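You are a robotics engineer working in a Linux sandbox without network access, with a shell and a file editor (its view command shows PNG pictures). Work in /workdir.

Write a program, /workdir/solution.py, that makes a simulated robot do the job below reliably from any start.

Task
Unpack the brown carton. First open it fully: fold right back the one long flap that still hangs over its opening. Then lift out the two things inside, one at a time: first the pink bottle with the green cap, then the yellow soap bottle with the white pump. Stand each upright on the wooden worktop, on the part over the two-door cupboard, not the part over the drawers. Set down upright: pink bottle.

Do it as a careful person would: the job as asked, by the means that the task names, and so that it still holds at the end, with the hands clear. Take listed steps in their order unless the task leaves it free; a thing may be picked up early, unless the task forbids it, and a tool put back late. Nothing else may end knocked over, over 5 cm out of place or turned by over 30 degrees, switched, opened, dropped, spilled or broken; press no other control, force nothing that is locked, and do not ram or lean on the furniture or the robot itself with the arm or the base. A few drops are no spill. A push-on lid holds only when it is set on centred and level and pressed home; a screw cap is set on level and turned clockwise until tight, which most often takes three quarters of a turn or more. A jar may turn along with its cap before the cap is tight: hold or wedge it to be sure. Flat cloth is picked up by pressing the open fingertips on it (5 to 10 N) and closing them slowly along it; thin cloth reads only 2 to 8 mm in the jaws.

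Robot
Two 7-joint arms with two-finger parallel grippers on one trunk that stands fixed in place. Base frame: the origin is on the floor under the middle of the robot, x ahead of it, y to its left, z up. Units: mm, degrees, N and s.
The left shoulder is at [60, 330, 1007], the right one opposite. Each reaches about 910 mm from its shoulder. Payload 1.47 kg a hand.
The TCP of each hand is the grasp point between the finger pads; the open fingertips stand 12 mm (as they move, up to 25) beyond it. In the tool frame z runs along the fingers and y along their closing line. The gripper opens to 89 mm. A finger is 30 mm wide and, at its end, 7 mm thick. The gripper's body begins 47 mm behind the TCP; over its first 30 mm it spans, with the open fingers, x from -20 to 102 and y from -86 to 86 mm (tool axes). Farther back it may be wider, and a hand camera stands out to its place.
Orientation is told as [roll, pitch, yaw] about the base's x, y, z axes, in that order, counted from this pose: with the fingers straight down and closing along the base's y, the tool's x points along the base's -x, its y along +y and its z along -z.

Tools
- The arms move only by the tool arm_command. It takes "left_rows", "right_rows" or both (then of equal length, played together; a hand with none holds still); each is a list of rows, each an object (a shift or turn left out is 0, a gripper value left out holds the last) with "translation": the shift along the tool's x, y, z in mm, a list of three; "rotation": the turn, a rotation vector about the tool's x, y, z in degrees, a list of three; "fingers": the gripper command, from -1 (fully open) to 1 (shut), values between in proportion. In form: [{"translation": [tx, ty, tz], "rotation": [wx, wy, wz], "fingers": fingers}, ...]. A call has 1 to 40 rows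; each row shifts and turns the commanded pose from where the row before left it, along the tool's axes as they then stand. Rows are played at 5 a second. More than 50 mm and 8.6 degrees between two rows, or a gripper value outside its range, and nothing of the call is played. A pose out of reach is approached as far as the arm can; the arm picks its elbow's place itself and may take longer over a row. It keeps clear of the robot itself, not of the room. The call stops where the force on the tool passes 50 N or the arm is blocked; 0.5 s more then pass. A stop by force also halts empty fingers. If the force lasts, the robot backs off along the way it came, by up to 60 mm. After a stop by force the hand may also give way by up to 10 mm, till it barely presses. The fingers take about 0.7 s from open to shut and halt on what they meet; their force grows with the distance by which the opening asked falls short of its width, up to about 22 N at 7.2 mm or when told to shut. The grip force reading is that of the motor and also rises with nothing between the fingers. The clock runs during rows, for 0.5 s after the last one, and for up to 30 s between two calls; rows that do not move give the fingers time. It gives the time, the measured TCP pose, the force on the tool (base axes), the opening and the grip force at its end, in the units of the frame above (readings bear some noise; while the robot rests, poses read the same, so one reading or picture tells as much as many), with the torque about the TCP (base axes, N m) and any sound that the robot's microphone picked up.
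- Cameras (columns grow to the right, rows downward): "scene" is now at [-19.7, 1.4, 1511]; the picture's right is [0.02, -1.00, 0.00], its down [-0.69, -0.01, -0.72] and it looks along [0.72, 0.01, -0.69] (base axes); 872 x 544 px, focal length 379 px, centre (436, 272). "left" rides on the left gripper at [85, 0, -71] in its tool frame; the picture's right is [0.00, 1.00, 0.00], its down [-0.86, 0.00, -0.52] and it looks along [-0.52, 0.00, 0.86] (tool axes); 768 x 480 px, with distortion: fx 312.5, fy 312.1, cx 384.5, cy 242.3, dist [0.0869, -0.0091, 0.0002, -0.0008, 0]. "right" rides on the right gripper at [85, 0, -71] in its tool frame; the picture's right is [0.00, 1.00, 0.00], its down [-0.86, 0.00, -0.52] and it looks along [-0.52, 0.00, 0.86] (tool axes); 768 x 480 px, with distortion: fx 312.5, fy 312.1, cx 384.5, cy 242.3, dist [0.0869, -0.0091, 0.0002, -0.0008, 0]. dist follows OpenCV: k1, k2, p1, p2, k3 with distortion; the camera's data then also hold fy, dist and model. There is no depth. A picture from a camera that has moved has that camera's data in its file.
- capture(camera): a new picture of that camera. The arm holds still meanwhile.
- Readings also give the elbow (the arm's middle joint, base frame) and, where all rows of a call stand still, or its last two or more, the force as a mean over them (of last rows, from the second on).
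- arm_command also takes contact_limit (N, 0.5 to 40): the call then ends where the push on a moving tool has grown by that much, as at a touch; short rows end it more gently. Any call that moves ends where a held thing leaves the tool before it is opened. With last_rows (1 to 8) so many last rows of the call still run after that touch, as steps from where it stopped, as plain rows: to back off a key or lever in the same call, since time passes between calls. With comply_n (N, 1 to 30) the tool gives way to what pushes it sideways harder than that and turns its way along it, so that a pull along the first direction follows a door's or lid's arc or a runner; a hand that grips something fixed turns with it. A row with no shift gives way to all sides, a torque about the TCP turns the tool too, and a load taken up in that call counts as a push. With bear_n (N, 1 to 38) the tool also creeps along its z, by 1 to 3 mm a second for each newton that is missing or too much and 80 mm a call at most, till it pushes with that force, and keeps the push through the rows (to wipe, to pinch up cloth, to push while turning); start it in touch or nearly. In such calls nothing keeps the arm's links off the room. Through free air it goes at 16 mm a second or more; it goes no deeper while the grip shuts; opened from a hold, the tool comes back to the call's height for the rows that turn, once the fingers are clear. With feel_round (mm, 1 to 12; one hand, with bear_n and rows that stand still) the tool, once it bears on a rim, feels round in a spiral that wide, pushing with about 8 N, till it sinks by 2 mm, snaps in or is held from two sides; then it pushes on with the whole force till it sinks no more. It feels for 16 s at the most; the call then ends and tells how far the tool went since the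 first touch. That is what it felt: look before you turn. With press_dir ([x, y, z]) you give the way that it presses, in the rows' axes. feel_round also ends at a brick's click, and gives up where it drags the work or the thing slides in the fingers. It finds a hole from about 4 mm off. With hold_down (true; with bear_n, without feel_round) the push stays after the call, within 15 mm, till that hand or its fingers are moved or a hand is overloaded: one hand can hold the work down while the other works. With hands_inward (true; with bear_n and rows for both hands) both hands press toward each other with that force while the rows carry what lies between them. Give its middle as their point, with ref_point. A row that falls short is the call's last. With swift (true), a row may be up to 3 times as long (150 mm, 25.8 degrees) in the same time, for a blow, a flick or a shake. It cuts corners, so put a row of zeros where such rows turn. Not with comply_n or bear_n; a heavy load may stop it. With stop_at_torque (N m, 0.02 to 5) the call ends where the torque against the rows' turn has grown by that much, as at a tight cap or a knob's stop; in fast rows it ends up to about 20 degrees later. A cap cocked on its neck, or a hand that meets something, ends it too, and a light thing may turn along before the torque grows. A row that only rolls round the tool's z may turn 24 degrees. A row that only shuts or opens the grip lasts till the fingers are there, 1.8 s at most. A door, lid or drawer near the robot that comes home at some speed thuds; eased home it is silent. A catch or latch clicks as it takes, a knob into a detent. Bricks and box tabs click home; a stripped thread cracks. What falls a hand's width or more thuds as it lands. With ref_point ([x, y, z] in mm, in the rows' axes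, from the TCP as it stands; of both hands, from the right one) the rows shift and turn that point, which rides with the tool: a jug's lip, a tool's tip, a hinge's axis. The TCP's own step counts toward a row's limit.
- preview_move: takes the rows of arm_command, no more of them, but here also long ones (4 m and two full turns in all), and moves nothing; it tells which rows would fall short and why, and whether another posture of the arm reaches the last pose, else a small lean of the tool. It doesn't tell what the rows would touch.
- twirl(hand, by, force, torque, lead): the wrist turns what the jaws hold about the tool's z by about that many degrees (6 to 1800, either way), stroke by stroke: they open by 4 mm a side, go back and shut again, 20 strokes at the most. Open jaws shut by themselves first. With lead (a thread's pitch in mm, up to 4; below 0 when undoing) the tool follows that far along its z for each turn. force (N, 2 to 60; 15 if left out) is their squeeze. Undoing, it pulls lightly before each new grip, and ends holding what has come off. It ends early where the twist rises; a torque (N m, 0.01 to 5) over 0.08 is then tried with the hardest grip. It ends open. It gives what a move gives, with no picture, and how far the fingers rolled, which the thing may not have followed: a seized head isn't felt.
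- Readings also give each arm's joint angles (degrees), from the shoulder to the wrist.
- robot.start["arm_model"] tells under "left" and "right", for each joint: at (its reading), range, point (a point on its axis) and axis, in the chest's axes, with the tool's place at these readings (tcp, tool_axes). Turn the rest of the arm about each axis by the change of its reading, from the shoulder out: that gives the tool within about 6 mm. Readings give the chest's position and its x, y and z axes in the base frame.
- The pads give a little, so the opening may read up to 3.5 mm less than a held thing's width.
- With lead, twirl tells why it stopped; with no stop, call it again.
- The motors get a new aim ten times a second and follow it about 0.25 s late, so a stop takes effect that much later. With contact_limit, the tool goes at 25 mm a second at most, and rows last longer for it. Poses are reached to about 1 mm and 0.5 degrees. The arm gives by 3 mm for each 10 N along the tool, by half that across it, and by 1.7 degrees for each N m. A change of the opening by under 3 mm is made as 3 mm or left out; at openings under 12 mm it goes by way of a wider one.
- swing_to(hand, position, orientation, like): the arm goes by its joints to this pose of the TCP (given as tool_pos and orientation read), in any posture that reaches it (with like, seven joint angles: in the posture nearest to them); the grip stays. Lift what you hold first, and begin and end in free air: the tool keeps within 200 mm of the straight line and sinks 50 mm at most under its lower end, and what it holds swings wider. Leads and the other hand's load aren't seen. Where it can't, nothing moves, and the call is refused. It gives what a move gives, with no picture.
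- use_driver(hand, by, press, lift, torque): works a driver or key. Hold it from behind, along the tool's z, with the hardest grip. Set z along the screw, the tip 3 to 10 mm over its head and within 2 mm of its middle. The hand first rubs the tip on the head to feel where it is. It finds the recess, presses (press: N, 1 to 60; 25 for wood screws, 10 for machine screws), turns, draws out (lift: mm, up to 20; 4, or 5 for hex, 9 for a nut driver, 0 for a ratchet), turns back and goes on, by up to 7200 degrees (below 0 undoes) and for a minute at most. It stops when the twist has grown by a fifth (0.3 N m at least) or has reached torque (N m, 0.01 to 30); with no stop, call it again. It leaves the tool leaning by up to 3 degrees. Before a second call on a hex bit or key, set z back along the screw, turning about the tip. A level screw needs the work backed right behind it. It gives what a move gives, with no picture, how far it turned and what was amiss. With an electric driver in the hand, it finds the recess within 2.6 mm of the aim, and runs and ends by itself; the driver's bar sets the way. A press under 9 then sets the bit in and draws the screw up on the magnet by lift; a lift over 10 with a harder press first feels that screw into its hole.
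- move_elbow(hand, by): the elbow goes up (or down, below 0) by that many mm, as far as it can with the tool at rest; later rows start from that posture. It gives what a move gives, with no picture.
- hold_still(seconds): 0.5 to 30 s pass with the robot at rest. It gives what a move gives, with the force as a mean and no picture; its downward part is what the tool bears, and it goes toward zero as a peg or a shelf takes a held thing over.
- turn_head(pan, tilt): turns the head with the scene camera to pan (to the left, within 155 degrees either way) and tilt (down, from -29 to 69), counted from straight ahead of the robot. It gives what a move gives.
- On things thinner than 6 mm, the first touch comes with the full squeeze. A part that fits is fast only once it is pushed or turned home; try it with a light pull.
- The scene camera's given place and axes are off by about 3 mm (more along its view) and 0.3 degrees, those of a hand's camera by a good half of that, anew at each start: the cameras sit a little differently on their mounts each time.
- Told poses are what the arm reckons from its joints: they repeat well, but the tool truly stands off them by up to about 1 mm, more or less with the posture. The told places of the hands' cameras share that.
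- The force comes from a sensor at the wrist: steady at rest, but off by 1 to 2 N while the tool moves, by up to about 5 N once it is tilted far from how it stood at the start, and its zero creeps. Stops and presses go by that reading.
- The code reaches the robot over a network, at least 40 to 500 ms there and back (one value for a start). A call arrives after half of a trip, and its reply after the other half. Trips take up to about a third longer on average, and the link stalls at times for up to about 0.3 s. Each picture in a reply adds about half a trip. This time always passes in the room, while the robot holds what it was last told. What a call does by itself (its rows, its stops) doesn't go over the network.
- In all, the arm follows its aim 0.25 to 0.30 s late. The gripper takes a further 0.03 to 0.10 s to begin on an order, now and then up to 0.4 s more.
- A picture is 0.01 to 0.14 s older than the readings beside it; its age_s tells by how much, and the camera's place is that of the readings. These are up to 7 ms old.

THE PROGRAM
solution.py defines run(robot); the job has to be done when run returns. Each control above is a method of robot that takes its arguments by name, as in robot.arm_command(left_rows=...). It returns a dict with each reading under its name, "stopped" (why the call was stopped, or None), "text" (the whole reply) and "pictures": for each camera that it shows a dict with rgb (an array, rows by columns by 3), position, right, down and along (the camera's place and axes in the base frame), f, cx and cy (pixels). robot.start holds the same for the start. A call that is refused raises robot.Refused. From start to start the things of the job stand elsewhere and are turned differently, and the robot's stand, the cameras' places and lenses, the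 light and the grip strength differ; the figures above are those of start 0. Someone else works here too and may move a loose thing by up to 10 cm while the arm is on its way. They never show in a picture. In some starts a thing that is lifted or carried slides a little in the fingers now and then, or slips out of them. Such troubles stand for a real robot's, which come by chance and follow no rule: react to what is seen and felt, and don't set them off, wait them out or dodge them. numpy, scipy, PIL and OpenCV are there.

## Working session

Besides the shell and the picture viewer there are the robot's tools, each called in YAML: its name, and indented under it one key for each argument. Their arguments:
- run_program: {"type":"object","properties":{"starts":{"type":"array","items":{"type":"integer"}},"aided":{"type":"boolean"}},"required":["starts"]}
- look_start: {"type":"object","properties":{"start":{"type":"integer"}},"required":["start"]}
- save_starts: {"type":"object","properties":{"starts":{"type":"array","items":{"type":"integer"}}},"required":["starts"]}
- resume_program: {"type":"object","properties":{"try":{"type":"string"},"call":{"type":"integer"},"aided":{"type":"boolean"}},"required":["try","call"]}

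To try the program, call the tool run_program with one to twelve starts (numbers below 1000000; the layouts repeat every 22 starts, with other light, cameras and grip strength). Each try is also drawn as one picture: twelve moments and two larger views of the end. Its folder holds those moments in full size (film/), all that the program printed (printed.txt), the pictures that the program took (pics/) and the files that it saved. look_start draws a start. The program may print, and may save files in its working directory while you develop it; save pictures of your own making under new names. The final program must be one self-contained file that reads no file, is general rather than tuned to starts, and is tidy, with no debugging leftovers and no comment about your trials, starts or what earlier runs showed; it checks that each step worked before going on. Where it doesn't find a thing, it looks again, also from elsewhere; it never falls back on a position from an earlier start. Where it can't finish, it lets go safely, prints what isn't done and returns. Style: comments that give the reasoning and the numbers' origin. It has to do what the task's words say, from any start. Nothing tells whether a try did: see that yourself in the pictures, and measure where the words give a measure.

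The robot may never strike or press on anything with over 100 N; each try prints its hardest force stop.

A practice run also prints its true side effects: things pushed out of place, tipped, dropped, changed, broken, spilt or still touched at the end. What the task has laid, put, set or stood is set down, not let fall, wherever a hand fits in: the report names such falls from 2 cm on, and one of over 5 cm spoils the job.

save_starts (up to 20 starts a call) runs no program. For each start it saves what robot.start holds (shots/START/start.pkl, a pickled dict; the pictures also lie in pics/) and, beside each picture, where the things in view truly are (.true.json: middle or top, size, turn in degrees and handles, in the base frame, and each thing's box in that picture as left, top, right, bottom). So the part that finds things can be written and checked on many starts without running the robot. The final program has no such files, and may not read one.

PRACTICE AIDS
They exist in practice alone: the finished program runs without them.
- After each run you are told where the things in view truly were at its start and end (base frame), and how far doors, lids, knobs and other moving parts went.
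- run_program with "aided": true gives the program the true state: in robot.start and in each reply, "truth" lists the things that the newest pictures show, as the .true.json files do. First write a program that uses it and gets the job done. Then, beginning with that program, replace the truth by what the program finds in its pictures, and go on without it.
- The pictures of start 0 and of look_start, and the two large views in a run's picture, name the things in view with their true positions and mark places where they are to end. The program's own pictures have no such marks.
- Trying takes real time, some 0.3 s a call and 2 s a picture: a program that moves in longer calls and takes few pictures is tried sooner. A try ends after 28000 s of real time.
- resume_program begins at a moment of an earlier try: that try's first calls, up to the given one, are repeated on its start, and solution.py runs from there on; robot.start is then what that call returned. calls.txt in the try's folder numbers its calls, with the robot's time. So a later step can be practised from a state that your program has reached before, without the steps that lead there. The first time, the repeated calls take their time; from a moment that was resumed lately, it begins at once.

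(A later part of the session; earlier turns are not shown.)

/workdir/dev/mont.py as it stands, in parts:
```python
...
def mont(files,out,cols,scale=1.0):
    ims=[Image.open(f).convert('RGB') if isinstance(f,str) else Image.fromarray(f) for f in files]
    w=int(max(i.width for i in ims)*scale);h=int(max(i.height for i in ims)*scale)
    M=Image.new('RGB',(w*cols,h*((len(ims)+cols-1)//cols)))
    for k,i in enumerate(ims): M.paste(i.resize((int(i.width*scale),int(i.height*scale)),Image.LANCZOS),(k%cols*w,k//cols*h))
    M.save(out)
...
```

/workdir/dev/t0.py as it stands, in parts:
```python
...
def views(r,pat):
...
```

View /workdir/viz/a.png

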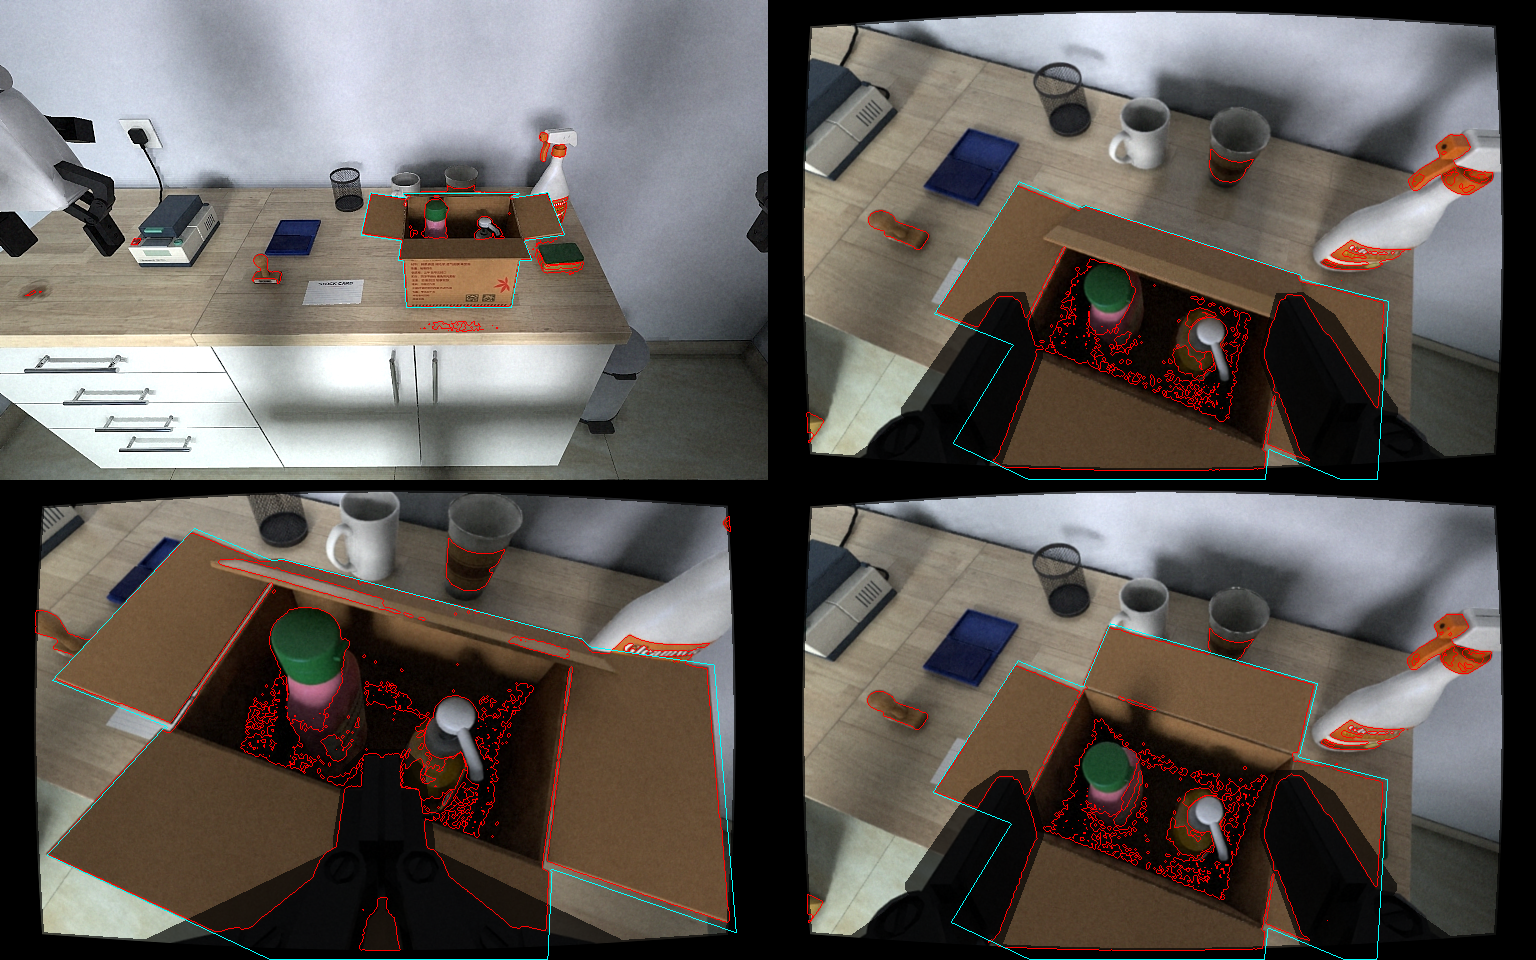

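```bash
cd /workdir; ls -la . src dev; cat src/a_head.py
```

```text
.:
total 44
drwxr-xr-x  9 agent agent 4096 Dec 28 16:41 .
drwxr-xr-x 22 root  root  4096 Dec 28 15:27 ..
drwxr-xr-x  2 agent agent 4096 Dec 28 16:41 dev
drwxr-xr-x  2 agent agent 4096 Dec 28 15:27 pics
drwxr-xr-x 19 agent agent 4096 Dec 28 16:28 runs
drwxr-xr-x 42 agent agent 4096 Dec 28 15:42 shots
-rw-r--r--  1 agent agent 7235 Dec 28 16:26 solution.py
drwxr-xr-x  2 agent agent 4096 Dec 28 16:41 src
drwxr-xr-x  3 agent agent 4096 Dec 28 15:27 start0
drwxr-xr-x  2 agent agent 4096 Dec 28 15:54 viz

dev:
total 72
drwxr-xr-x 2 agent agent 4096 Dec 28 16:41 .
drwxr-xr-x 9 agent agent 4096 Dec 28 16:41 ..
-rw-r--r-- 1 agent agent 5788 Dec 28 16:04 aided1.py
-rw-r--r-- 1 agent agent 6972 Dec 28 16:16 aided2.py
-rw-r--r-- 1 agent agent 7235 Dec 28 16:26 aided3.py
-rw-r--r-- 1 agent agent 1298 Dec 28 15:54 cam.py
-rw-r--r-- 1 agent agent 2353 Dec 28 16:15 clear.py
-rw-r--r-- 1 agent agent  940 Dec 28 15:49 kin.py
-rw-r--r-- 1 agent agent 2455 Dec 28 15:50 lib0.py
-rw-r--r-- 1 agent agent  545 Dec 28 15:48 mont.py
-rw-r--r-- 1 agent agent  215 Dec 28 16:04 pr.sh
-rw-r--r-- 1 agent agent  220 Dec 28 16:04 sh.py
-rw-r--r-- 1 agent agent  590 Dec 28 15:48 summ.py
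-rw-r--r-- 1 agent agent 1943 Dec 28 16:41 t0.py

src:
total 28
drwxr-xr-x 2 agent agent 4096 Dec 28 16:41 .
drwxr-xr-x 9 agent agent 4096 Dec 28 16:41 ..
-rw-r--r-- 1 agent agent 9025 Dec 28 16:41 a_head.py
-rw-r--r-- 1 agent agent 8016 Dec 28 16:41 b_view.py
"""Open the carton, lift out its two bottles and stand them on the worktop over the cupboard.

The head camera gives the overview (carton, worktop, free places), the hand cameras the last
millimetres. Things are found by fitting the outline of a simple solid model to a colour mask.
Lengths are in mm and angles in degrees, in the base frame unless a comment says otherwise.
"""
from dataclasses import dataclass

import cv2
import numpy as np
from scipy.optimize import minimize
from scipy.spatial.transform import Rotation

UP = np.array([0.0, 0.0, 1.0])
SIDE = {"left": 1.0, "right": -1.0}
USUAL_WORKTOP = 870.0      # only where the search begins: the carton's foot gives the height


class GiveUp(Exception):
    """A step can't be finished safely."""


# ---------------------------------------------------------------------------------------------
# Geometry
# ---------------------------------------------------------------------------------------------

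def unit(v):
    return v / max(np.linalg.norm(v), 1e-9)


def wrap(angle):
    return (angle + 180.0) % 360.0 - 180.0


def bearing(v):
    return np.degrees(np.arctan2(v[1], v[0]))


def turn(axis, angle):
    return Rotation.from_rotvec(np.asarray(axis, float) * np.radians(angle)).as_matrix()


def leaning(x, y):
    """The turn that tips an upright axis by these angles toward +x and +y."""
    return turn([-y, x, 0.0], 1.0)


def tool_axes(heading, tilt):
    """Fingers tilted from straight down toward a heading, closing level, the camera on top."""
    return turn(UP, heading) @ turn([0, -1, 0], tilt) @ np.diag([1.0, -1.0, -1.0])


def box(xs, ys, zs):
    return np.array([[x, y, z] for x in xs for y in ys for z in zs], float)


def ring(half_x, half_y, z):
    a = np.linspace(0, 2 * np.pi, 24, endpoint=False)
    return np.column_stack([half_x * np.cos(a), half_y * np.sin(a), np.full(a.size, float(z))])


def drum(*sections):
    """A convex solid through level ellipses, each (half x, half y, height)."""
    return np.vstack([ring(*section) for section in sections])


def box_distance(points, middle, half, axes=np.eye(3)):
    d = np.abs((points - middle) @ axes) - half
    return np.linalg.norm(np.maximum(d, 0), axis=1) + np.minimum(d.max(axis=1), 0)


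def rod_distance(points, a, b, radius):
    a, b = np.asarray(a, float), np.asarray(b, float)
    t = np.clip((points - a) @ (b - a) / ((b - a) @ (b - a)), 0, 1)
    return np.linalg.norm(points - a - t[:, None] * (b - a), axis=1) - radius


# ---------------------------------------------------------------------------------------------
# Models of the hand, the carton and the bottles: lists of convex solids, given by their corners
# ---------------------------------------------------------------------------------------------

def finger_solids(opening):
    """Both fingers with their links, in the tool frame, as measured from the side.

    The links swing outward and the tips draw back as the jaws open.
    """
    stations = [0, 32, 48, 89]
    tip = np.interp(opening, stations, [24, 25, 24, 12])
    knuckle = np.interp(opening, stations, [50, 64.5, 71, 86])
    knuckle_z = np.interp(opening, stations, [-38, -42, -47, -66])
    h = opening / 2
    pad = [(h, tip), (h + 7, tip), (h + 12.5, tip - 10), (h + 12.5, tip - 40), (h, tip - 40)]
    link = [(h, tip - 40), (h + 12.5, tip - 40), (knuckle, knuckle_z), (48, knuckle_z - 25),
            (h / 2 + 3, -47)]
    return [np.array([[x, side * y, z] for y, z in profile for x in (-half, half)])
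            for side in (-1, 1) for profile, half in ((pad, 15), (link, 11))]


def hand_points(opening):
    """Points 4 mm apart on the edges and diagonals of the whole hand, for clearance checks."""
    body = np.vstack([box((-22, 22), (-46, 46), [-47]), box((-38, 38), (-48, 48), [-180])])
    camera = box((72, 105), (-20, 20), (-100, -64))
    housing = box((-62, -30), (-20, 20), (-120, -82))
    points = []
    for solid in finger_solids(opening) + [body, camera, housing]:
        for i, a in enumerate(solid):
            for b in solid[:i]:
                points.append(np.linspace(a, b, int(np.linalg.norm(a - b) / 4) + 2))
    return np.unique(np.round(np.vstack(points) / 2) * 2, axis=0)


@dataclass
class Carton:
    """The carton's pose. Its own x runs across it toward the hanging flap, its y along it."""
    x: float
    y: float
    z: float                # of its foot, so also of the worktop
    yaw: float
    flap: float             # the hanging flap: 0 is shut, OPEN is folded right back

    HALF_X, HALF_Y, RIM = 76.5, 114.0, 182.0     # outer size 153 x 228 x 182
    FLAP, OPEN = 76.0, 170.0                     # a flap is half the carton's width long
    FLOOR = 5.0                                  # the bottom flaps, on which the bottles stand
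    TOP = 198.0                                  # the tips of the open flaps

    @property
    def foot(self):
        return np.array([self.x, self.y, self.z])

    @property
    def axes(self):
        return turn(UP, self.yaw)

    def to_base(self, points):
        return np.asarray(points, float) @ self.axes.T + self.foot

    def to_own(self, points):
        return (points - self.foot) @ self.axes

    def flaps(self):
        """Each flap as (middle of its hinge, its direction, the hinge's direction, half width)."""
        found = []
        for out, reach, half, z, angle in (
                ((1, 0, 0), self.HALF_X, self.HALF_Y, self.RIM + 2, self.flap),
                ((-1, 0, 0), self.HALF_X, self.HALF_Y, self.RIM + 2, self.OPEN),
                ((0, 1, 0), self.HALF_Y, self.HALF_X - 2, self.RIM - 2, self.OPEN),
                ((0, -1, 0), self.HALF_Y, self.HALF_X - 2, self.RIM - 2, self.OPEN)):
            out, a = np.array(out, float), np.radians(angle)
            found.append((out * reach + z * UP, np.sin(a) * UP - np.cos(a) * out,
                          np.array([-out[1], out[0], 0.0]), half))
        return found

    def solids(self):
        parts = [box((-self.HALF_X, self.HALF_X), (-self.HALF_Y, self.HALF_Y), (0, self.RIM))]
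        for hinge, along, across, half in self.flaps():
            parts.append([hinge + r * along + s * across
                          for r in (0, self.FLAP) for s in (-half, half)])
        return [self.to_base(part) for part in parts]

    def distance(self, points):
        """Distance of points from the walls and flaps, all of 3 mm board."""
        own = self.to_own(points)
        folded = np.column_stack([np.abs(own[:, :2]), own[:, 2]])
        mid = self.RIM / 2
        found = [box_distance(folded, [self.HALF_X - 1.5, 0, mid], [1.5, self.HALF_Y, mid + 1]),
                 box_distance(folded, [0, self.HALF_Y - 1.5, mid], [self.HALF_X, 1.5, mid])]
        for hinge, along, across, half in self.flaps():
            axes = np.column_stack([along, across, np.cross(along, across)])
            found.append(box_distance(own, hinge + along * self.FLAP / 2,
                                      [self.FLAP / 2, half, 1.5], axes))
        return np.min(found, axis=0)

    def contains(self, point):
        x, y, _ = self.to_own(point)
        return abs(x) < self.HALF_X and abs(y) < self.HALF_Y


@dataclass
class Kind:
    """A bottle in its own frame: origin under its middle, x along the wide side of its body."""
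    name: str
    height: float
    top_colour: str
    top: list               # solids of the cap or pump
    body_colour: str
    body: list
    half_length: float      # of its foot


def _nozzle():
    """The pump's spout: 9 mm thick, 46 long, drooping at its end, 215 degrees from the x axis."""
    ball = drum((3, 3, -3.3), (4.5, 4.5, 0), (3, 3, 3.3))
    root, bend, end = NOZZLE
    return [np.vstack([ball + root, ball + bend]), np.vstack([ball + bend, ball + end])]


NOZZLE = np.array([[0, 0, 163], [34, 0, 163], [43, 0, 157]]) @ turn(UP, 215).T

PINK = Kind(
    name="pink bottle", height=205.0, half_length=38.0,
    top_colour="green",
    top=[drum((20, 20, 176), (20, 20, 204), (19, 19, 205)), box((-6, 6), (-25, -19), (194, 199))],
    body_colour="pink",
    body=[drum((36, 20, 0), (38, 22, 6), (38, 22, 130), (30, 21, 155), (19, 19, 176))])

SOAP = Kind(
    name="soap bottle", height=168.0, half_length=46.0,
    top_colour="white",
    top=[drum((15, 15, 119), (15, 15, 136)), drum((5, 5, 136), (5, 5, 158)),
         drum((12, 12, 158), (12, 12, 166), (10, 10, 168))] + _nozzle(),
    body_colour="yellow",
    body=[drum((42, 27, 2), (44, 29, 10), (43, 28, 60), (35, 24, 100))])


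@dataclass
class Bottle:
    """Where a bottle is: the middle of its foot and its axes."""
    kind: Kind
    foot: np.ndarray
    axes: np.ndarray

    def to_base(self, points):
        return np.asarray(points, float) @ self.axes.T + self.foot

    @property
    def crown(self):
        return self.to_base(self.kind.height * UP)

    @property
    def yaw(self):
        return bearing(self.axes[:, 0])

    @property
    def tilt(self):
        return np.degrees(np.arccos(np.clip(self.axes[2, 2], -1, 1)))
```

```bash
cd /workdir; cat src/b_view.py; cat dev/t0.py; cat dev/sh.py; cat dev/mont.py
```

```text
# ---------------------------------------------------------------------------------------------
# Pictures
# ---------------------------------------------------------------------------------------------

# Log colour ratios don't change with brightness, and a colour cast only shifts them. With the
# cast taken out, "warm" (red over blue) is about 0 on white, 0.27 on the wood and 0.65 on the
# board; "green" (green over the mean of the two others) is near 0 on all three.
WOOD_WARM, WOOD_GREEN = 0.27, 0.04


def ramp(value, low, high):
    """A soft threshold: 0 at low, 1 at high; either may be the greater."""
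    return np.clip((value - low) / (high - low), 0, 1)


class View:
    """One picture, without lens distortion, with its camera and its colour measures."""

    def __init__(self, picture, cast=None):
        rgb = np.asarray(picture["rgb"])
        self.origin = np.array(picture["position"], float)
        self.axes = np.column_stack([picture[k] for k in ("right", "down", "along")]).astype(float)
        self.focal = np.array([picture["f"], picture.get("fy", picture["f"])], float)
        self.centre = np.array([picture["cx"], picture["cy"]], float)
        self.valid = np.ones(rgb.shape[:2], np.float32)
        if picture.get("dist") is not None:
            k = np.array([[self.focal[0], 0, self.centre[0]], [0, self.focal[1], self.centre[1]],
                          [0, 0, 1]])
            dist = np.array(picture["dist"], float)
            rgb = cv2.undistort(rgb, k, dist)
            self.valid = cv2.erode(cv2.undistort(self.valid, k, dist), np.ones((5, 5)))
        # The blur and the 3 grey levels added keep grain in dark parts from counting as colour.
        log = np.log(cv2.GaussianBlur(rgb.astype(np.float32), (0, 0), 0.8) + 3)
        self.light = log.mean(axis=2)
        self.warm = log[..., 0] - log[..., 2]
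        self.green = log[..., 1] - (log[..., 0] + log[..., 2]) / 2
        self.cast = self._cast() if cast is None else cast
        self.warm -= self.cast[0]
        self.green -= self.cast[1]

    def _cast(self):
        """The camera's colour cast, from the commonest colour at worktop height: the wood."""
        points = grid(np.arange(520, 1000, 5.0), np.arange(-400, 700, 5.0), USUAL_WORKTOP)
        seen = self.sample(self.valid, points) > 0.99
        warm, green = self.sample(self.warm, points)[seen], self.sample(self.green, points)[seen]
        levels = np.arange(0.0, 0.5, 0.01)
        level = levels[np.argmax([np.sum(np.abs(warm - x) < 0.05) for x in levels])]
        wood = np.abs(warm - level) < 0.08
        if wood.sum() < 200:
            return 0.0, 0.0
        return float(np.median(warm[wood])) - WOOD_WARM, float(np.median(green[wood])) - WOOD_GREEN

    def project(self, points):
        p = (np.asarray(points, float) - self.origin) @ self.axes
        pixels = p[..., :2] / np.maximum(p[..., 2:], 5.0) * self.focal + self.centre
        return np.clip(pixels, -5000, 5000)

    def on_level(self, pixel, z):
        """The point at height z that is seen at this pixel."""
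        ray = self.axes @ np.append((np.asarray(pixel) - self.centre) / self.focal, 1.0)
        return self.origin + ray * (z - self.origin[2]) / min(ray[2], -1e-3)

    def sample(self, layer, points):
        """A layer of the picture at a two-dimensional array of points; 0 outside the picture."""
        pixels = self.project(points).astype(np.float32)
        return cv2.remap(layer, pixels[..., 0], pixels[..., 1], cv2.INTER_LINEAR)

    def draw(self, solids, window=None):
        """How far the solids cover each pixel (0 to 255) of the picture or of a window in it."""
        left, top, right, bottom = window or (0, 0, *self.valid.shape[::-1])
        canvas = np.zeros((bottom - top, right - left), np.uint8)
        for solid in solids:
            corners = np.round((self.project(solid) - (left, top)) * 16).astype(np.int32)
            cv2.fillConvexPoly(canvas, cv2.convexHull(corners), 255, cv2.LINE_AA, 4)
        return canvas

    def window(self, solids, margin):
        pixels = self.project(np.vstack(solids))
        size = np.array(self.valid.shape[::-1])
        low = np.clip(pixels.min(axis=0) - margin, 0, size - 2).astype(int)
        high = np.clip(pixels.max(axis=0) + margin, low + 2, size).astype(int)
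        return (*low.tolist(), *high.tolist())

    def hide(self, solids, margin=3):
        """Pixels on these solids tell nothing about what lies behind them."""
        hidden = cv2.dilate(self.draw(solids), np.ones((2 * margin + 1,) * 2, np.uint8))
        self.valid = self.valid * (hidden == 0)

    def mask(self, colour):
        """How surely each pixel has that colour, from 0 to 1."""
        warm, green = self.warm, self.green
        if colour == "board":
            return ramp(warm, 0.40, 0.54) * ramp(green, 0.32, 0.22)
        if colour == "green":
            return ramp(green - 0.5 * np.maximum(warm, 0), 0.18, 0.38)
        if colour == "pink":
            return ramp(green, -0.07, -0.17) * ramp(warm, 0.65, 0.5)
        if colour == "yellow":
            return ramp(warm, 0.7, 1.0) * ramp(green, 0.22, 0.36)
        # White: colourless and, unlike the black fingers, not far darker than the board.
        board = self.light[(self.mask("board") > 0.5) & (self.valid > 0)]
        level = np.percentile(board, 80) if board.size else np.median(self.light)
        return (ramp(warm, 0.30, 0.10) * ramp(np.abs(green), 0.2, 0.12)
                * ramp(self.light, level - 0.8, level - 0.3))

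    def blobs(self, mask, least=30):
        """(area, middle pixel) of the patches in a mask, the largest first."""
        binary = (mask * self.valid > 0.5).astype(np.uint8)
        binary = cv2.morphologyEx(binary, cv2.MORPH_OPEN, np.ones((3, 3), np.uint8))
        _, _, stats, middles = cv2.connectedComponentsWithStats(binary)
        found = [(s[cv2.CC_STAT_AREA], m) for s, m in zip(stats[1:], middles[1:])]
        return sorted((f for f in found if f[0] >= least), key=lambda f: -f[0])


def grid(xs, ys, z):
    """Points of a level grid, rows by x and columns by y."""
    x, y = np.meshgrid(xs, ys, indexing="ij")
    return np.dstack([x, y, np.full(x.shape, float(z))])


class Match:
    """Scores solids against a colour mask inside a window of one picture."""

    def __init__(self, view, mask, solids, margin):
        self.view, self.window = view, view.window(solids, margin)
        left, top, right, bottom = self.window
        self.valid = view.valid[top:bottom, left:right]
        self.mask = mask[top:bottom, left:right] * self.valid
        self.votes = ((2 * self.mask - self.valid) / 255).astype(np.float32).ravel()
        self.area = max(float((view.draw(solids, self.window) / 255 * self.valid).sum()), 50.0)

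    def score(self, solids):
        """Covered pixels of the colour less those of other colours, as a share of the area."""
        cover = self.view.draw(solids, self.window).ravel().astype(np.float32)
        return float(cover @ self.votes) / self.area

    def quality(self, solids):
        """Overlap over union of model and mask, counted up to 8 pixels round the model."""
        cover = self.view.draw(solids, self.window)
        near = cv2.dilate(cover, np.ones((17, 17), np.uint8)) > 0
        cover = cover / 255 * self.valid
        union = np.maximum(cover, self.mask * near).sum()
        return float(np.minimum(cover, self.mask).sum() / max(union, 50.0))


def climb(score, start, steps, rounds=2):
    """Maximise a score. Restarts with smaller steps keep the simplex from stalling on pixels."""
    best, steps = np.array(start, float), np.array(steps, float)
    simplex = np.vstack([np.zeros(best.size), np.eye(best.size)])
    for _ in range(rounds):
        result = minimize(lambda u: -score(best + u * steps), simplex[0], method="Nelder-Mead",
                          options=dict(initial_simplex=simplex, xatol=0.03, fatol=1.0, maxfev=300))
        best, steps = best + result.x * steps, -steps / 3
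    return best


import sys;sys.path.insert(0,'/workdir/dev')
from sh import *;from mont import mont
import cam as CM
for f in sorted(glob.glob('/workdir/src/[a-c]_*.py')): exec(open(f).read())
np.set_printoptions(precision=1,suppress=True,linewidth=200)
RUNS=[d.split('/')[-1] for d in sorted(glob.glob('/workdir/runs/00[67]*'))]
_c={}
def cast(r,cam):
    if (r,cam) not in _c:
        _c[r,cam]=View(shots(r+'/00_*')[0]['pic'] if cam=='scene' else CM.load(f'/workdir/runs/{r}/pics/000_{cam}')).cast
    return _c[r,cam]
def views(r,pat):
    out=[]
    for f in sorted(glob.glob(f'/workdir/runs/{r}/{pat}.pkl')):
        s=shot(f);cam=f[:-4].split('_')[-1];v=View(s['pic'],cast(r,cam));v.rgb=s['pic']['rgb'];v.name=f.split('/')[-1][:-4];v.truth=s['truth'];v.read=s['read'];v.cam=cam
        if cam!='scene':
            c=s['pic'];v.rgb=cv2.undistort(v.rgb,np.array([[c['f'],0,c['cx']],[0,c['fy'],c['cy']],[0,0,1]]),c['dist'])
            v.p=np.array(s['read'][cam+'_tool_pos']);v.R=Rotation.from_euler('xyz',s['read'][cam+'_orientation'],degrees=True).as_matrix()@np.diag([-1.,1,-1])
            v.hide([x@v.R.T+v.p for x in finger_solids(s['read'][cam+'_opening'])])
        out.append(v)
    return out
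def tcarton(v):
    t=v.truth['right outer carton flap'];a=t['axis'];u=np.array([a[1],-a[0],0]);c=np.array(t['pivot'])-76.5*u
    return Carton(c[0],c[1],870,bearing(u),t['now'])
def tbottle(v,k):
    t=v.truth['conditioner bottle' if k is PINK else 'hand soap bottle'];c=np.array(t['centre']);return Bottle(k,c-UP*(97.3 if k is PINK else 70),turn(UP,t['yaw']))
def over(v,mask,solids,gain=1.5):
    im=np.clip(v.rgb*gain,0,255).astype(np.uint8);im[v.valid<.5]//=3
    cs,_=cv2.findContours((mask>.5).astype(np.uint8),cv2.RETR_LIST,cv2.CHAIN_APPROX_NONE);cv2.drawContours(im,cs,-1,(255,0,0),1)
    cs,_=cv2.findContours((v.draw(solids)>127).astype(np.uint8),cv2.RETR_LIST,cv2.CHAIN_APPROX_NONE);cv2.drawContours(im,cs,-1,(0,255,255),1)
    return im
import pickle,cv2,glob,numpy as np
def shot(f):
    d=pickle.load(open(f,'rb'));c=d['pic'];c['rgb']=cv2.imdecode(c.pop('png'),1);return d
def shots(pat): return [shot(f) for f in sorted(glob.glob('/workdir/runs/'+pat))]
import sys
from PIL import Image
def mont(files,out,cols,scale=1.0):
    ims=[Image.open(f).convert('RGB') if isinstance(f,str) else Image.fromarray(f) for f in files]
    w=int(max(i.width for i in ims)*scale);h=int(max(i.height for i in ims)*scale)
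    M=Image.new('RGB',(w*cols,h*((len(ims)+cols-1)//cols)))
    for k,i in enumerate(ims): M.paste(i.resize((int(i.width*scale),int(i.height*scale)),Image.LANCZOS),(k%cols*w,k//cols*h))
    M.save(out)
if __name__=='__main__': mont(sys.argv[4:],sys.argv[1],int(sys.argv[2]),float(sys.argv[3]))
```

```bash
cd /workdir; cat dev/aided3.py
```

```text
import numpy as np
from scipy.spatial.transform import Rotation as Rot
np.set_printoptions(precision=1,suppress=True)
R0=np.diag([-1.,1,-1])
def frame(heading,tilt,spin=0):
    h,t=np.radians([heading,tilt])
    z=np.array([np.sin(t)*np.cos(h),np.sin(t)*np.sin(h),-np.cos(t)])
    x=np.array([np.cos(t)*np.cos(h),np.cos(t)*np.sin(h),np.sin(t)])
    return np.column_stack([x,np.cross(z,x),z])@Rot.from_euler('z',spin,degrees=True).as_matrix()
class Bot:
    def __init__(s,robot):
        s.r=robot;s.last=dict(robot.start);s.truth={};s.take(robot.start)
    def take(s,rep):
        s.last.update(rep)
        for t in (rep.get('truth') or []): s.truth[t['name']]=t
        return rep
    def pose(s,h):
        return np.array(s.last[h+'_tool_pos'],float),Rot.from_euler('xyz',s.last[h+'_orientation'],degrees=True).as_matrix()@R0
    def rows(s,h,way,step=40,turn=8,fingers=None):
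        p,R=s.pose(h);rows=[]
        for q,Q in way:
            q=np.array(q,float);Q=R if Q is None else Q
            w=Rot.from_matrix(R.T@Q).as_rotvec(degrees=True)
            n=max(1,int(np.ceil(max(np.linalg.norm(q-p)/step,np.linalg.norm(w)/turn))))
            for i in range(n):
                row={'translation':(R.T@(q-p)/n).tolist(),'rotation':(w/n).tolist()}
                if fingers is not None: row['fingers']=fingers
                rows.append(row);R=R@Rot.from_rotvec(w/n,degrees=True).as_matrix()
            p=q
        return rows
    def go(s,h,way,step=40,turn=8,fingers=None,tag='',**kw):
        rows=s.rows(h,way,step,turn,fingers)
        for i in range(0,len(rows),40):
            rep=s.take(s.r.arm_command(**{h+'_rows':rows[i:i+40]},**kw))
            if rep['stopped']:break
        s.show(h,rep,tag,way[-1][0]);return rep
    def show(s,h,rep,tag='',aim=None):
        print(tag,h,'t',rep['time_s'],'p',rep[h+'_tool_pos'],'err',None if aim is None else np.array(rep[h+'_tool_pos'])-aim,'o',rep[h+'_orientation'],'F',rep[h+'_force'],'M',rep[h+'_moment'],'op',rep[h+'_opening'],rep[h+'_gripper_force'],'q',rep[h+'_joint angles'],'stop',rep['stopped'],list(rep.get('pictures',{})))
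    def grip(s,h,f,n=1):
        rep=s.take(s.r.arm_command(**{h+'_rows':[{'fingers':f}]*n}));s.show(h,rep,'grip');return rep
    def roll(s,h,a):
        n=int(np.ceil(abs(a)/23))
        rep=s.take(s.r.arm_command(**{h+'_rows':[{'rotation':[0,0,a/n]}]*n}));s.show(h,rep,'roll');return rep
    def cap(s,c):
        return s.take(s.r.capture(camera=c))
import json
N=[0];OLD={}
def shot(b,c,tag):
    import pickle
    rep=b.cap(c);pic=dict(rep['pictures'][c])
    import cv2
    pic['png']=cv2.imencode('.png',pic.pop('rgb'))[1]
    pickle.dump(dict(pic=pic,truth=dict(b.truth),now=rep.get('truth'),read={k:v for k,v in b.last.items() if k not in('pictures','truth','text')}),open(f'{N[0]:02d}_{tag}_{c}.pkl','wb'));N[0]+=1
    
    for k,t in b.truth.items():
        v=(t.get('centre',t.get('top')),t.get('now',t.get('yaw')),t.get('tilt'))
        if k in OLD and OLD[k]!=v and 'inner' not in k and 'left' not in k: print('    *',tag,k,v)
        OLD[k]=v
def carton(b):
    n=b.truth['right outer carton flap'];ax=np.array(n['axis']);u=np.array([ax[1],-ax[0],0])
    return np.array(n['pivot']),u,ax
SH={'left':np.array([60,330,1007.]),'right':np.array([60,-330,1007.])}
Z=np.array([0,0,1.])
def stretch(h,p,R):
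    s=p-246.7*R[:,2]-SH[h];a=s@R[:,2]
    return np.hypot(a,np.linalg.norm(s-a*R[:,2])-76)
def carried(h,foot,R,ft):
    d=foot-SH[h];d[2]=0;d/=np.linalg.norm(d);ax=np.cross(d,Z)
    for lean in range(0,31):
        Q=Rot.from_rotvec(ax*lean,degrees=True).as_matrix()@R
        p=foot+40*np.sin(np.radians(lean))*Z-Q@ft
        if stretch(h,p,Q)<632:break
    return p,Q
def run(robot):
    import sys;sys.stdout=open('log.txt','w',buffering=1)
    b=Bot(robot);Z=np.array([0,0,1.])
    b.go('left',[([330,400,1250],None)])
    b.go('right',[([330,-400,1250],None)])
    b.roll('left',-180);b.roll('right',180)
    b.take(robot.turn_head(pan=0,tilt=42))
    shot(b,'scene','first')
    H,u,v=carton(b);c=H-76.5*u
    R=frame(20,55)
    b.go('right',[([c[0]-50,c[1]-10,1230],R)])
    shot(b,'right','over')
    H,u,v=carton(b);c=H-76.5*u
    corners=np.array([[x,y,24] for x in(-15,15) for y in(-7,7)])@R.T
    def P(a,r=52):
        a=np.radians(a);n=np.sin(a)*u+np.cos(a)*Z
        k=corners[np.argmax(corners@n)]
        return H-8*v+r*(-np.cos(a)*u+np.sin(a)*Z)-k-1.5*n
    p0=P(20,60)
    b.go('right',[(p0-30*u-70*R[:,2],R)],fingers=1)
    shot(b,'right','preflap')
    b.go('right',[(p0-20*u+10*Z,R),(p0,R)],step=15)
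    b.go('right',[(P(a),R) for a in range(30,161,10)],step=10)
    b.go('right',[(P(176),R)],step=1.5,contact_limit=2)
    b.go('right',[(b.pose('right')[0]+40*Z,R),([c[0]-50,c[1]-10,1230],R)],fingers=-1)
    shot(b,'right','opened')
    b.go('right',[([330,-400,1250],frame(0,30))])
    shot(b,'scene','opened')
    card=np.array(b.truth['stock card']['centre'])

    for h,name,gz,off,hd,tilts,spot,op in(('left','conditioner bottle',187,(2,17),-50,range(35,56),card+[-45,115,0],70),('right','hand soap bottle',129,(-6,18),50,range(12,30),card+[-50,-550,0],42)):
        for attempt in range(3):
            t=np.array(b.truth[name]['centre']);g=np.array([t[0],t[1],875+gz]);yaw=b.truth[name]['yaw']
            R=frame(hd+yaw,50)
            p=np.r_[g[:2]-50*R[:2,2],1200]
            b.go(h,[(p,R)],fingers=1-2*op/88.7)
            shot(b,h,'look')
            for tries in range(3):
                t=np.array(b.truth[name]['centre']);g=np.array([t[0],t[1],875+gz]);yaw=b.truth[name]['yaw']
                for tilt in tilts:
                    R=frame(hd+yaw,tilt);p=g-R@[off[0],0,off[1]]
                    if stretch(h,p-60*frame(hd+yaw,tilt)[:,2],R)<636 and stretch(h,p,R)<636:break
                print('tilt',tilt,stretch(h,p,R))
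                b.go(h,[(p-60*R[:,2],R)])
                shot(b,h,'pre')
                if np.linalg.norm(np.array(b.truth[name]['centre'])-t)<2:break
                print('MOVED');b.go(h,[(p-110*R[:,2],R)])
            b.go(h,[(p,R)],step=10,contact_limit=3)
            shot(b,h,'at')
            b.grip(h,1,2)
            shot(b,h,'grip')
            foot=np.r_[g[:2],875];ft=R.T@(foot-p)
            b.go(h,[carried(h,foot+15*Z,R,ft)],step=8)
            b.go(h,[carried(h,foot+k*Z,R,ft) for k in range(30,211,20)],step=30)
            if b.last[h+'_opening']>10:break
            print('SLIPPED');b.go(h,[(b.pose(h)[0]-50*R[:,2],R)],fingers=-1);shot(b,h,'slipped')
        shot(b,h,'lifted');shot(b,'scene','lifted')
        s=np.r_[spot[:2],870];hd2=np.degrees(np.arctan2(s[1]-SH[h][1],s[0]-SH[h][0]));hd2=(hd+yaw+hd2)/2
        b.go(h,[carried(h,foot+210*Z+k*(s-foot+5*Z),frame(hd+yaw+k*(hd2-hd-yaw),tilt),ft) for k in np.linspace(0,1,14)[1:]],step=35)
        R2=frame(hd2,tilt)
        shot(b,h,'overspot')
        b.go(h,[carried(h,s+k*Z,R2,ft) for k in range(200,19,-20)],step=30)
        shot(b,'scene','low');shot(b,h,'low')
        b.go(h,[carried(h,s-15*Z,R2,ft)],step=2,contact_limit=2.5)
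        b.grip(h,-1,2)
        b.go(h,[(b.pose(h)[0]-60*R2[:,2],R2),(b.pose(h)[0]-80*R2[:,2]+40*Z,R2)],step=20)
        shot(b,h,'placed')
        b.go(h,[([330,400 if h=='left' else -400,1250],frame(0,30))])
        shot(b,'scene','placed')
```

```bash
cd /workdir; ls runs runs/007_start3; cat > /tmp/v.py <<'E'
exec(open('/workdir/dev/t0.py').read())
r='007_start3'
vs=views(r,'*')
print([v.name for v in vs])
mont([v.rgb for v in vs[:12]],'/workdir/viz/a.png',3,0.7)
E
python /tmp/v.py
```

```text
runs:
003_start0
004_start0
005_start0
006_start11
006_start18
006_start21
006_start9
007_start1
007_start10
007_start12
007_start2
007_start3
007_start4
007_start5
007_start6
007_start7
007_start8

runs/007_start3:
00_first_scene.pkl
01_over_right.pkl
02_preflap_right.pkl
03_opened_right.pkl
04_opened_scene.pkl
05_look_left.pkl
06_pre_left.pkl
07_at_left.pkl
08_grip_left.pkl
09_lifted_left.pkl
10_lifted_scene.pkl
11_overspot_left.pkl
12_low_scene.pkl
13_low_left.pkl
14_placed_left.pkl
15_placed_scene.pkl
16_look_right.pkl
17_pre_right.pkl
18_at_right.pkl
19_grip_right.pkl
20_lifted_right.pkl
21_lifted_scene.pkl
22_overspot_right.pkl
23_low_scene.pkl
24_low_right.pkl
25_placed_right.pkl
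26_placed_scene.pkl
calls.txt
film
film.png
log.txt
pics
printed.txt
solution.py
['00_first_scene', '01_over_right', '02_preflap_right', '03_opened_right', '04_opened_scene', '05_look_left', '06_pre_left', '07_at_left', '08_grip_left', '09_lifted_left', '10_lifted_scene', '11_overspot_left', '12_low_scene', '13_low_left', '14_placed_left', '15_placed_scene', '16_look_right', '17_pre_right', '18_at_right', '19_grip_right', '20_lifted_right', '21_lifted_scene', '22_overspot_right', '23_low_scene', '24_low_right', '25_placed_right', '26_placed_scene']
```

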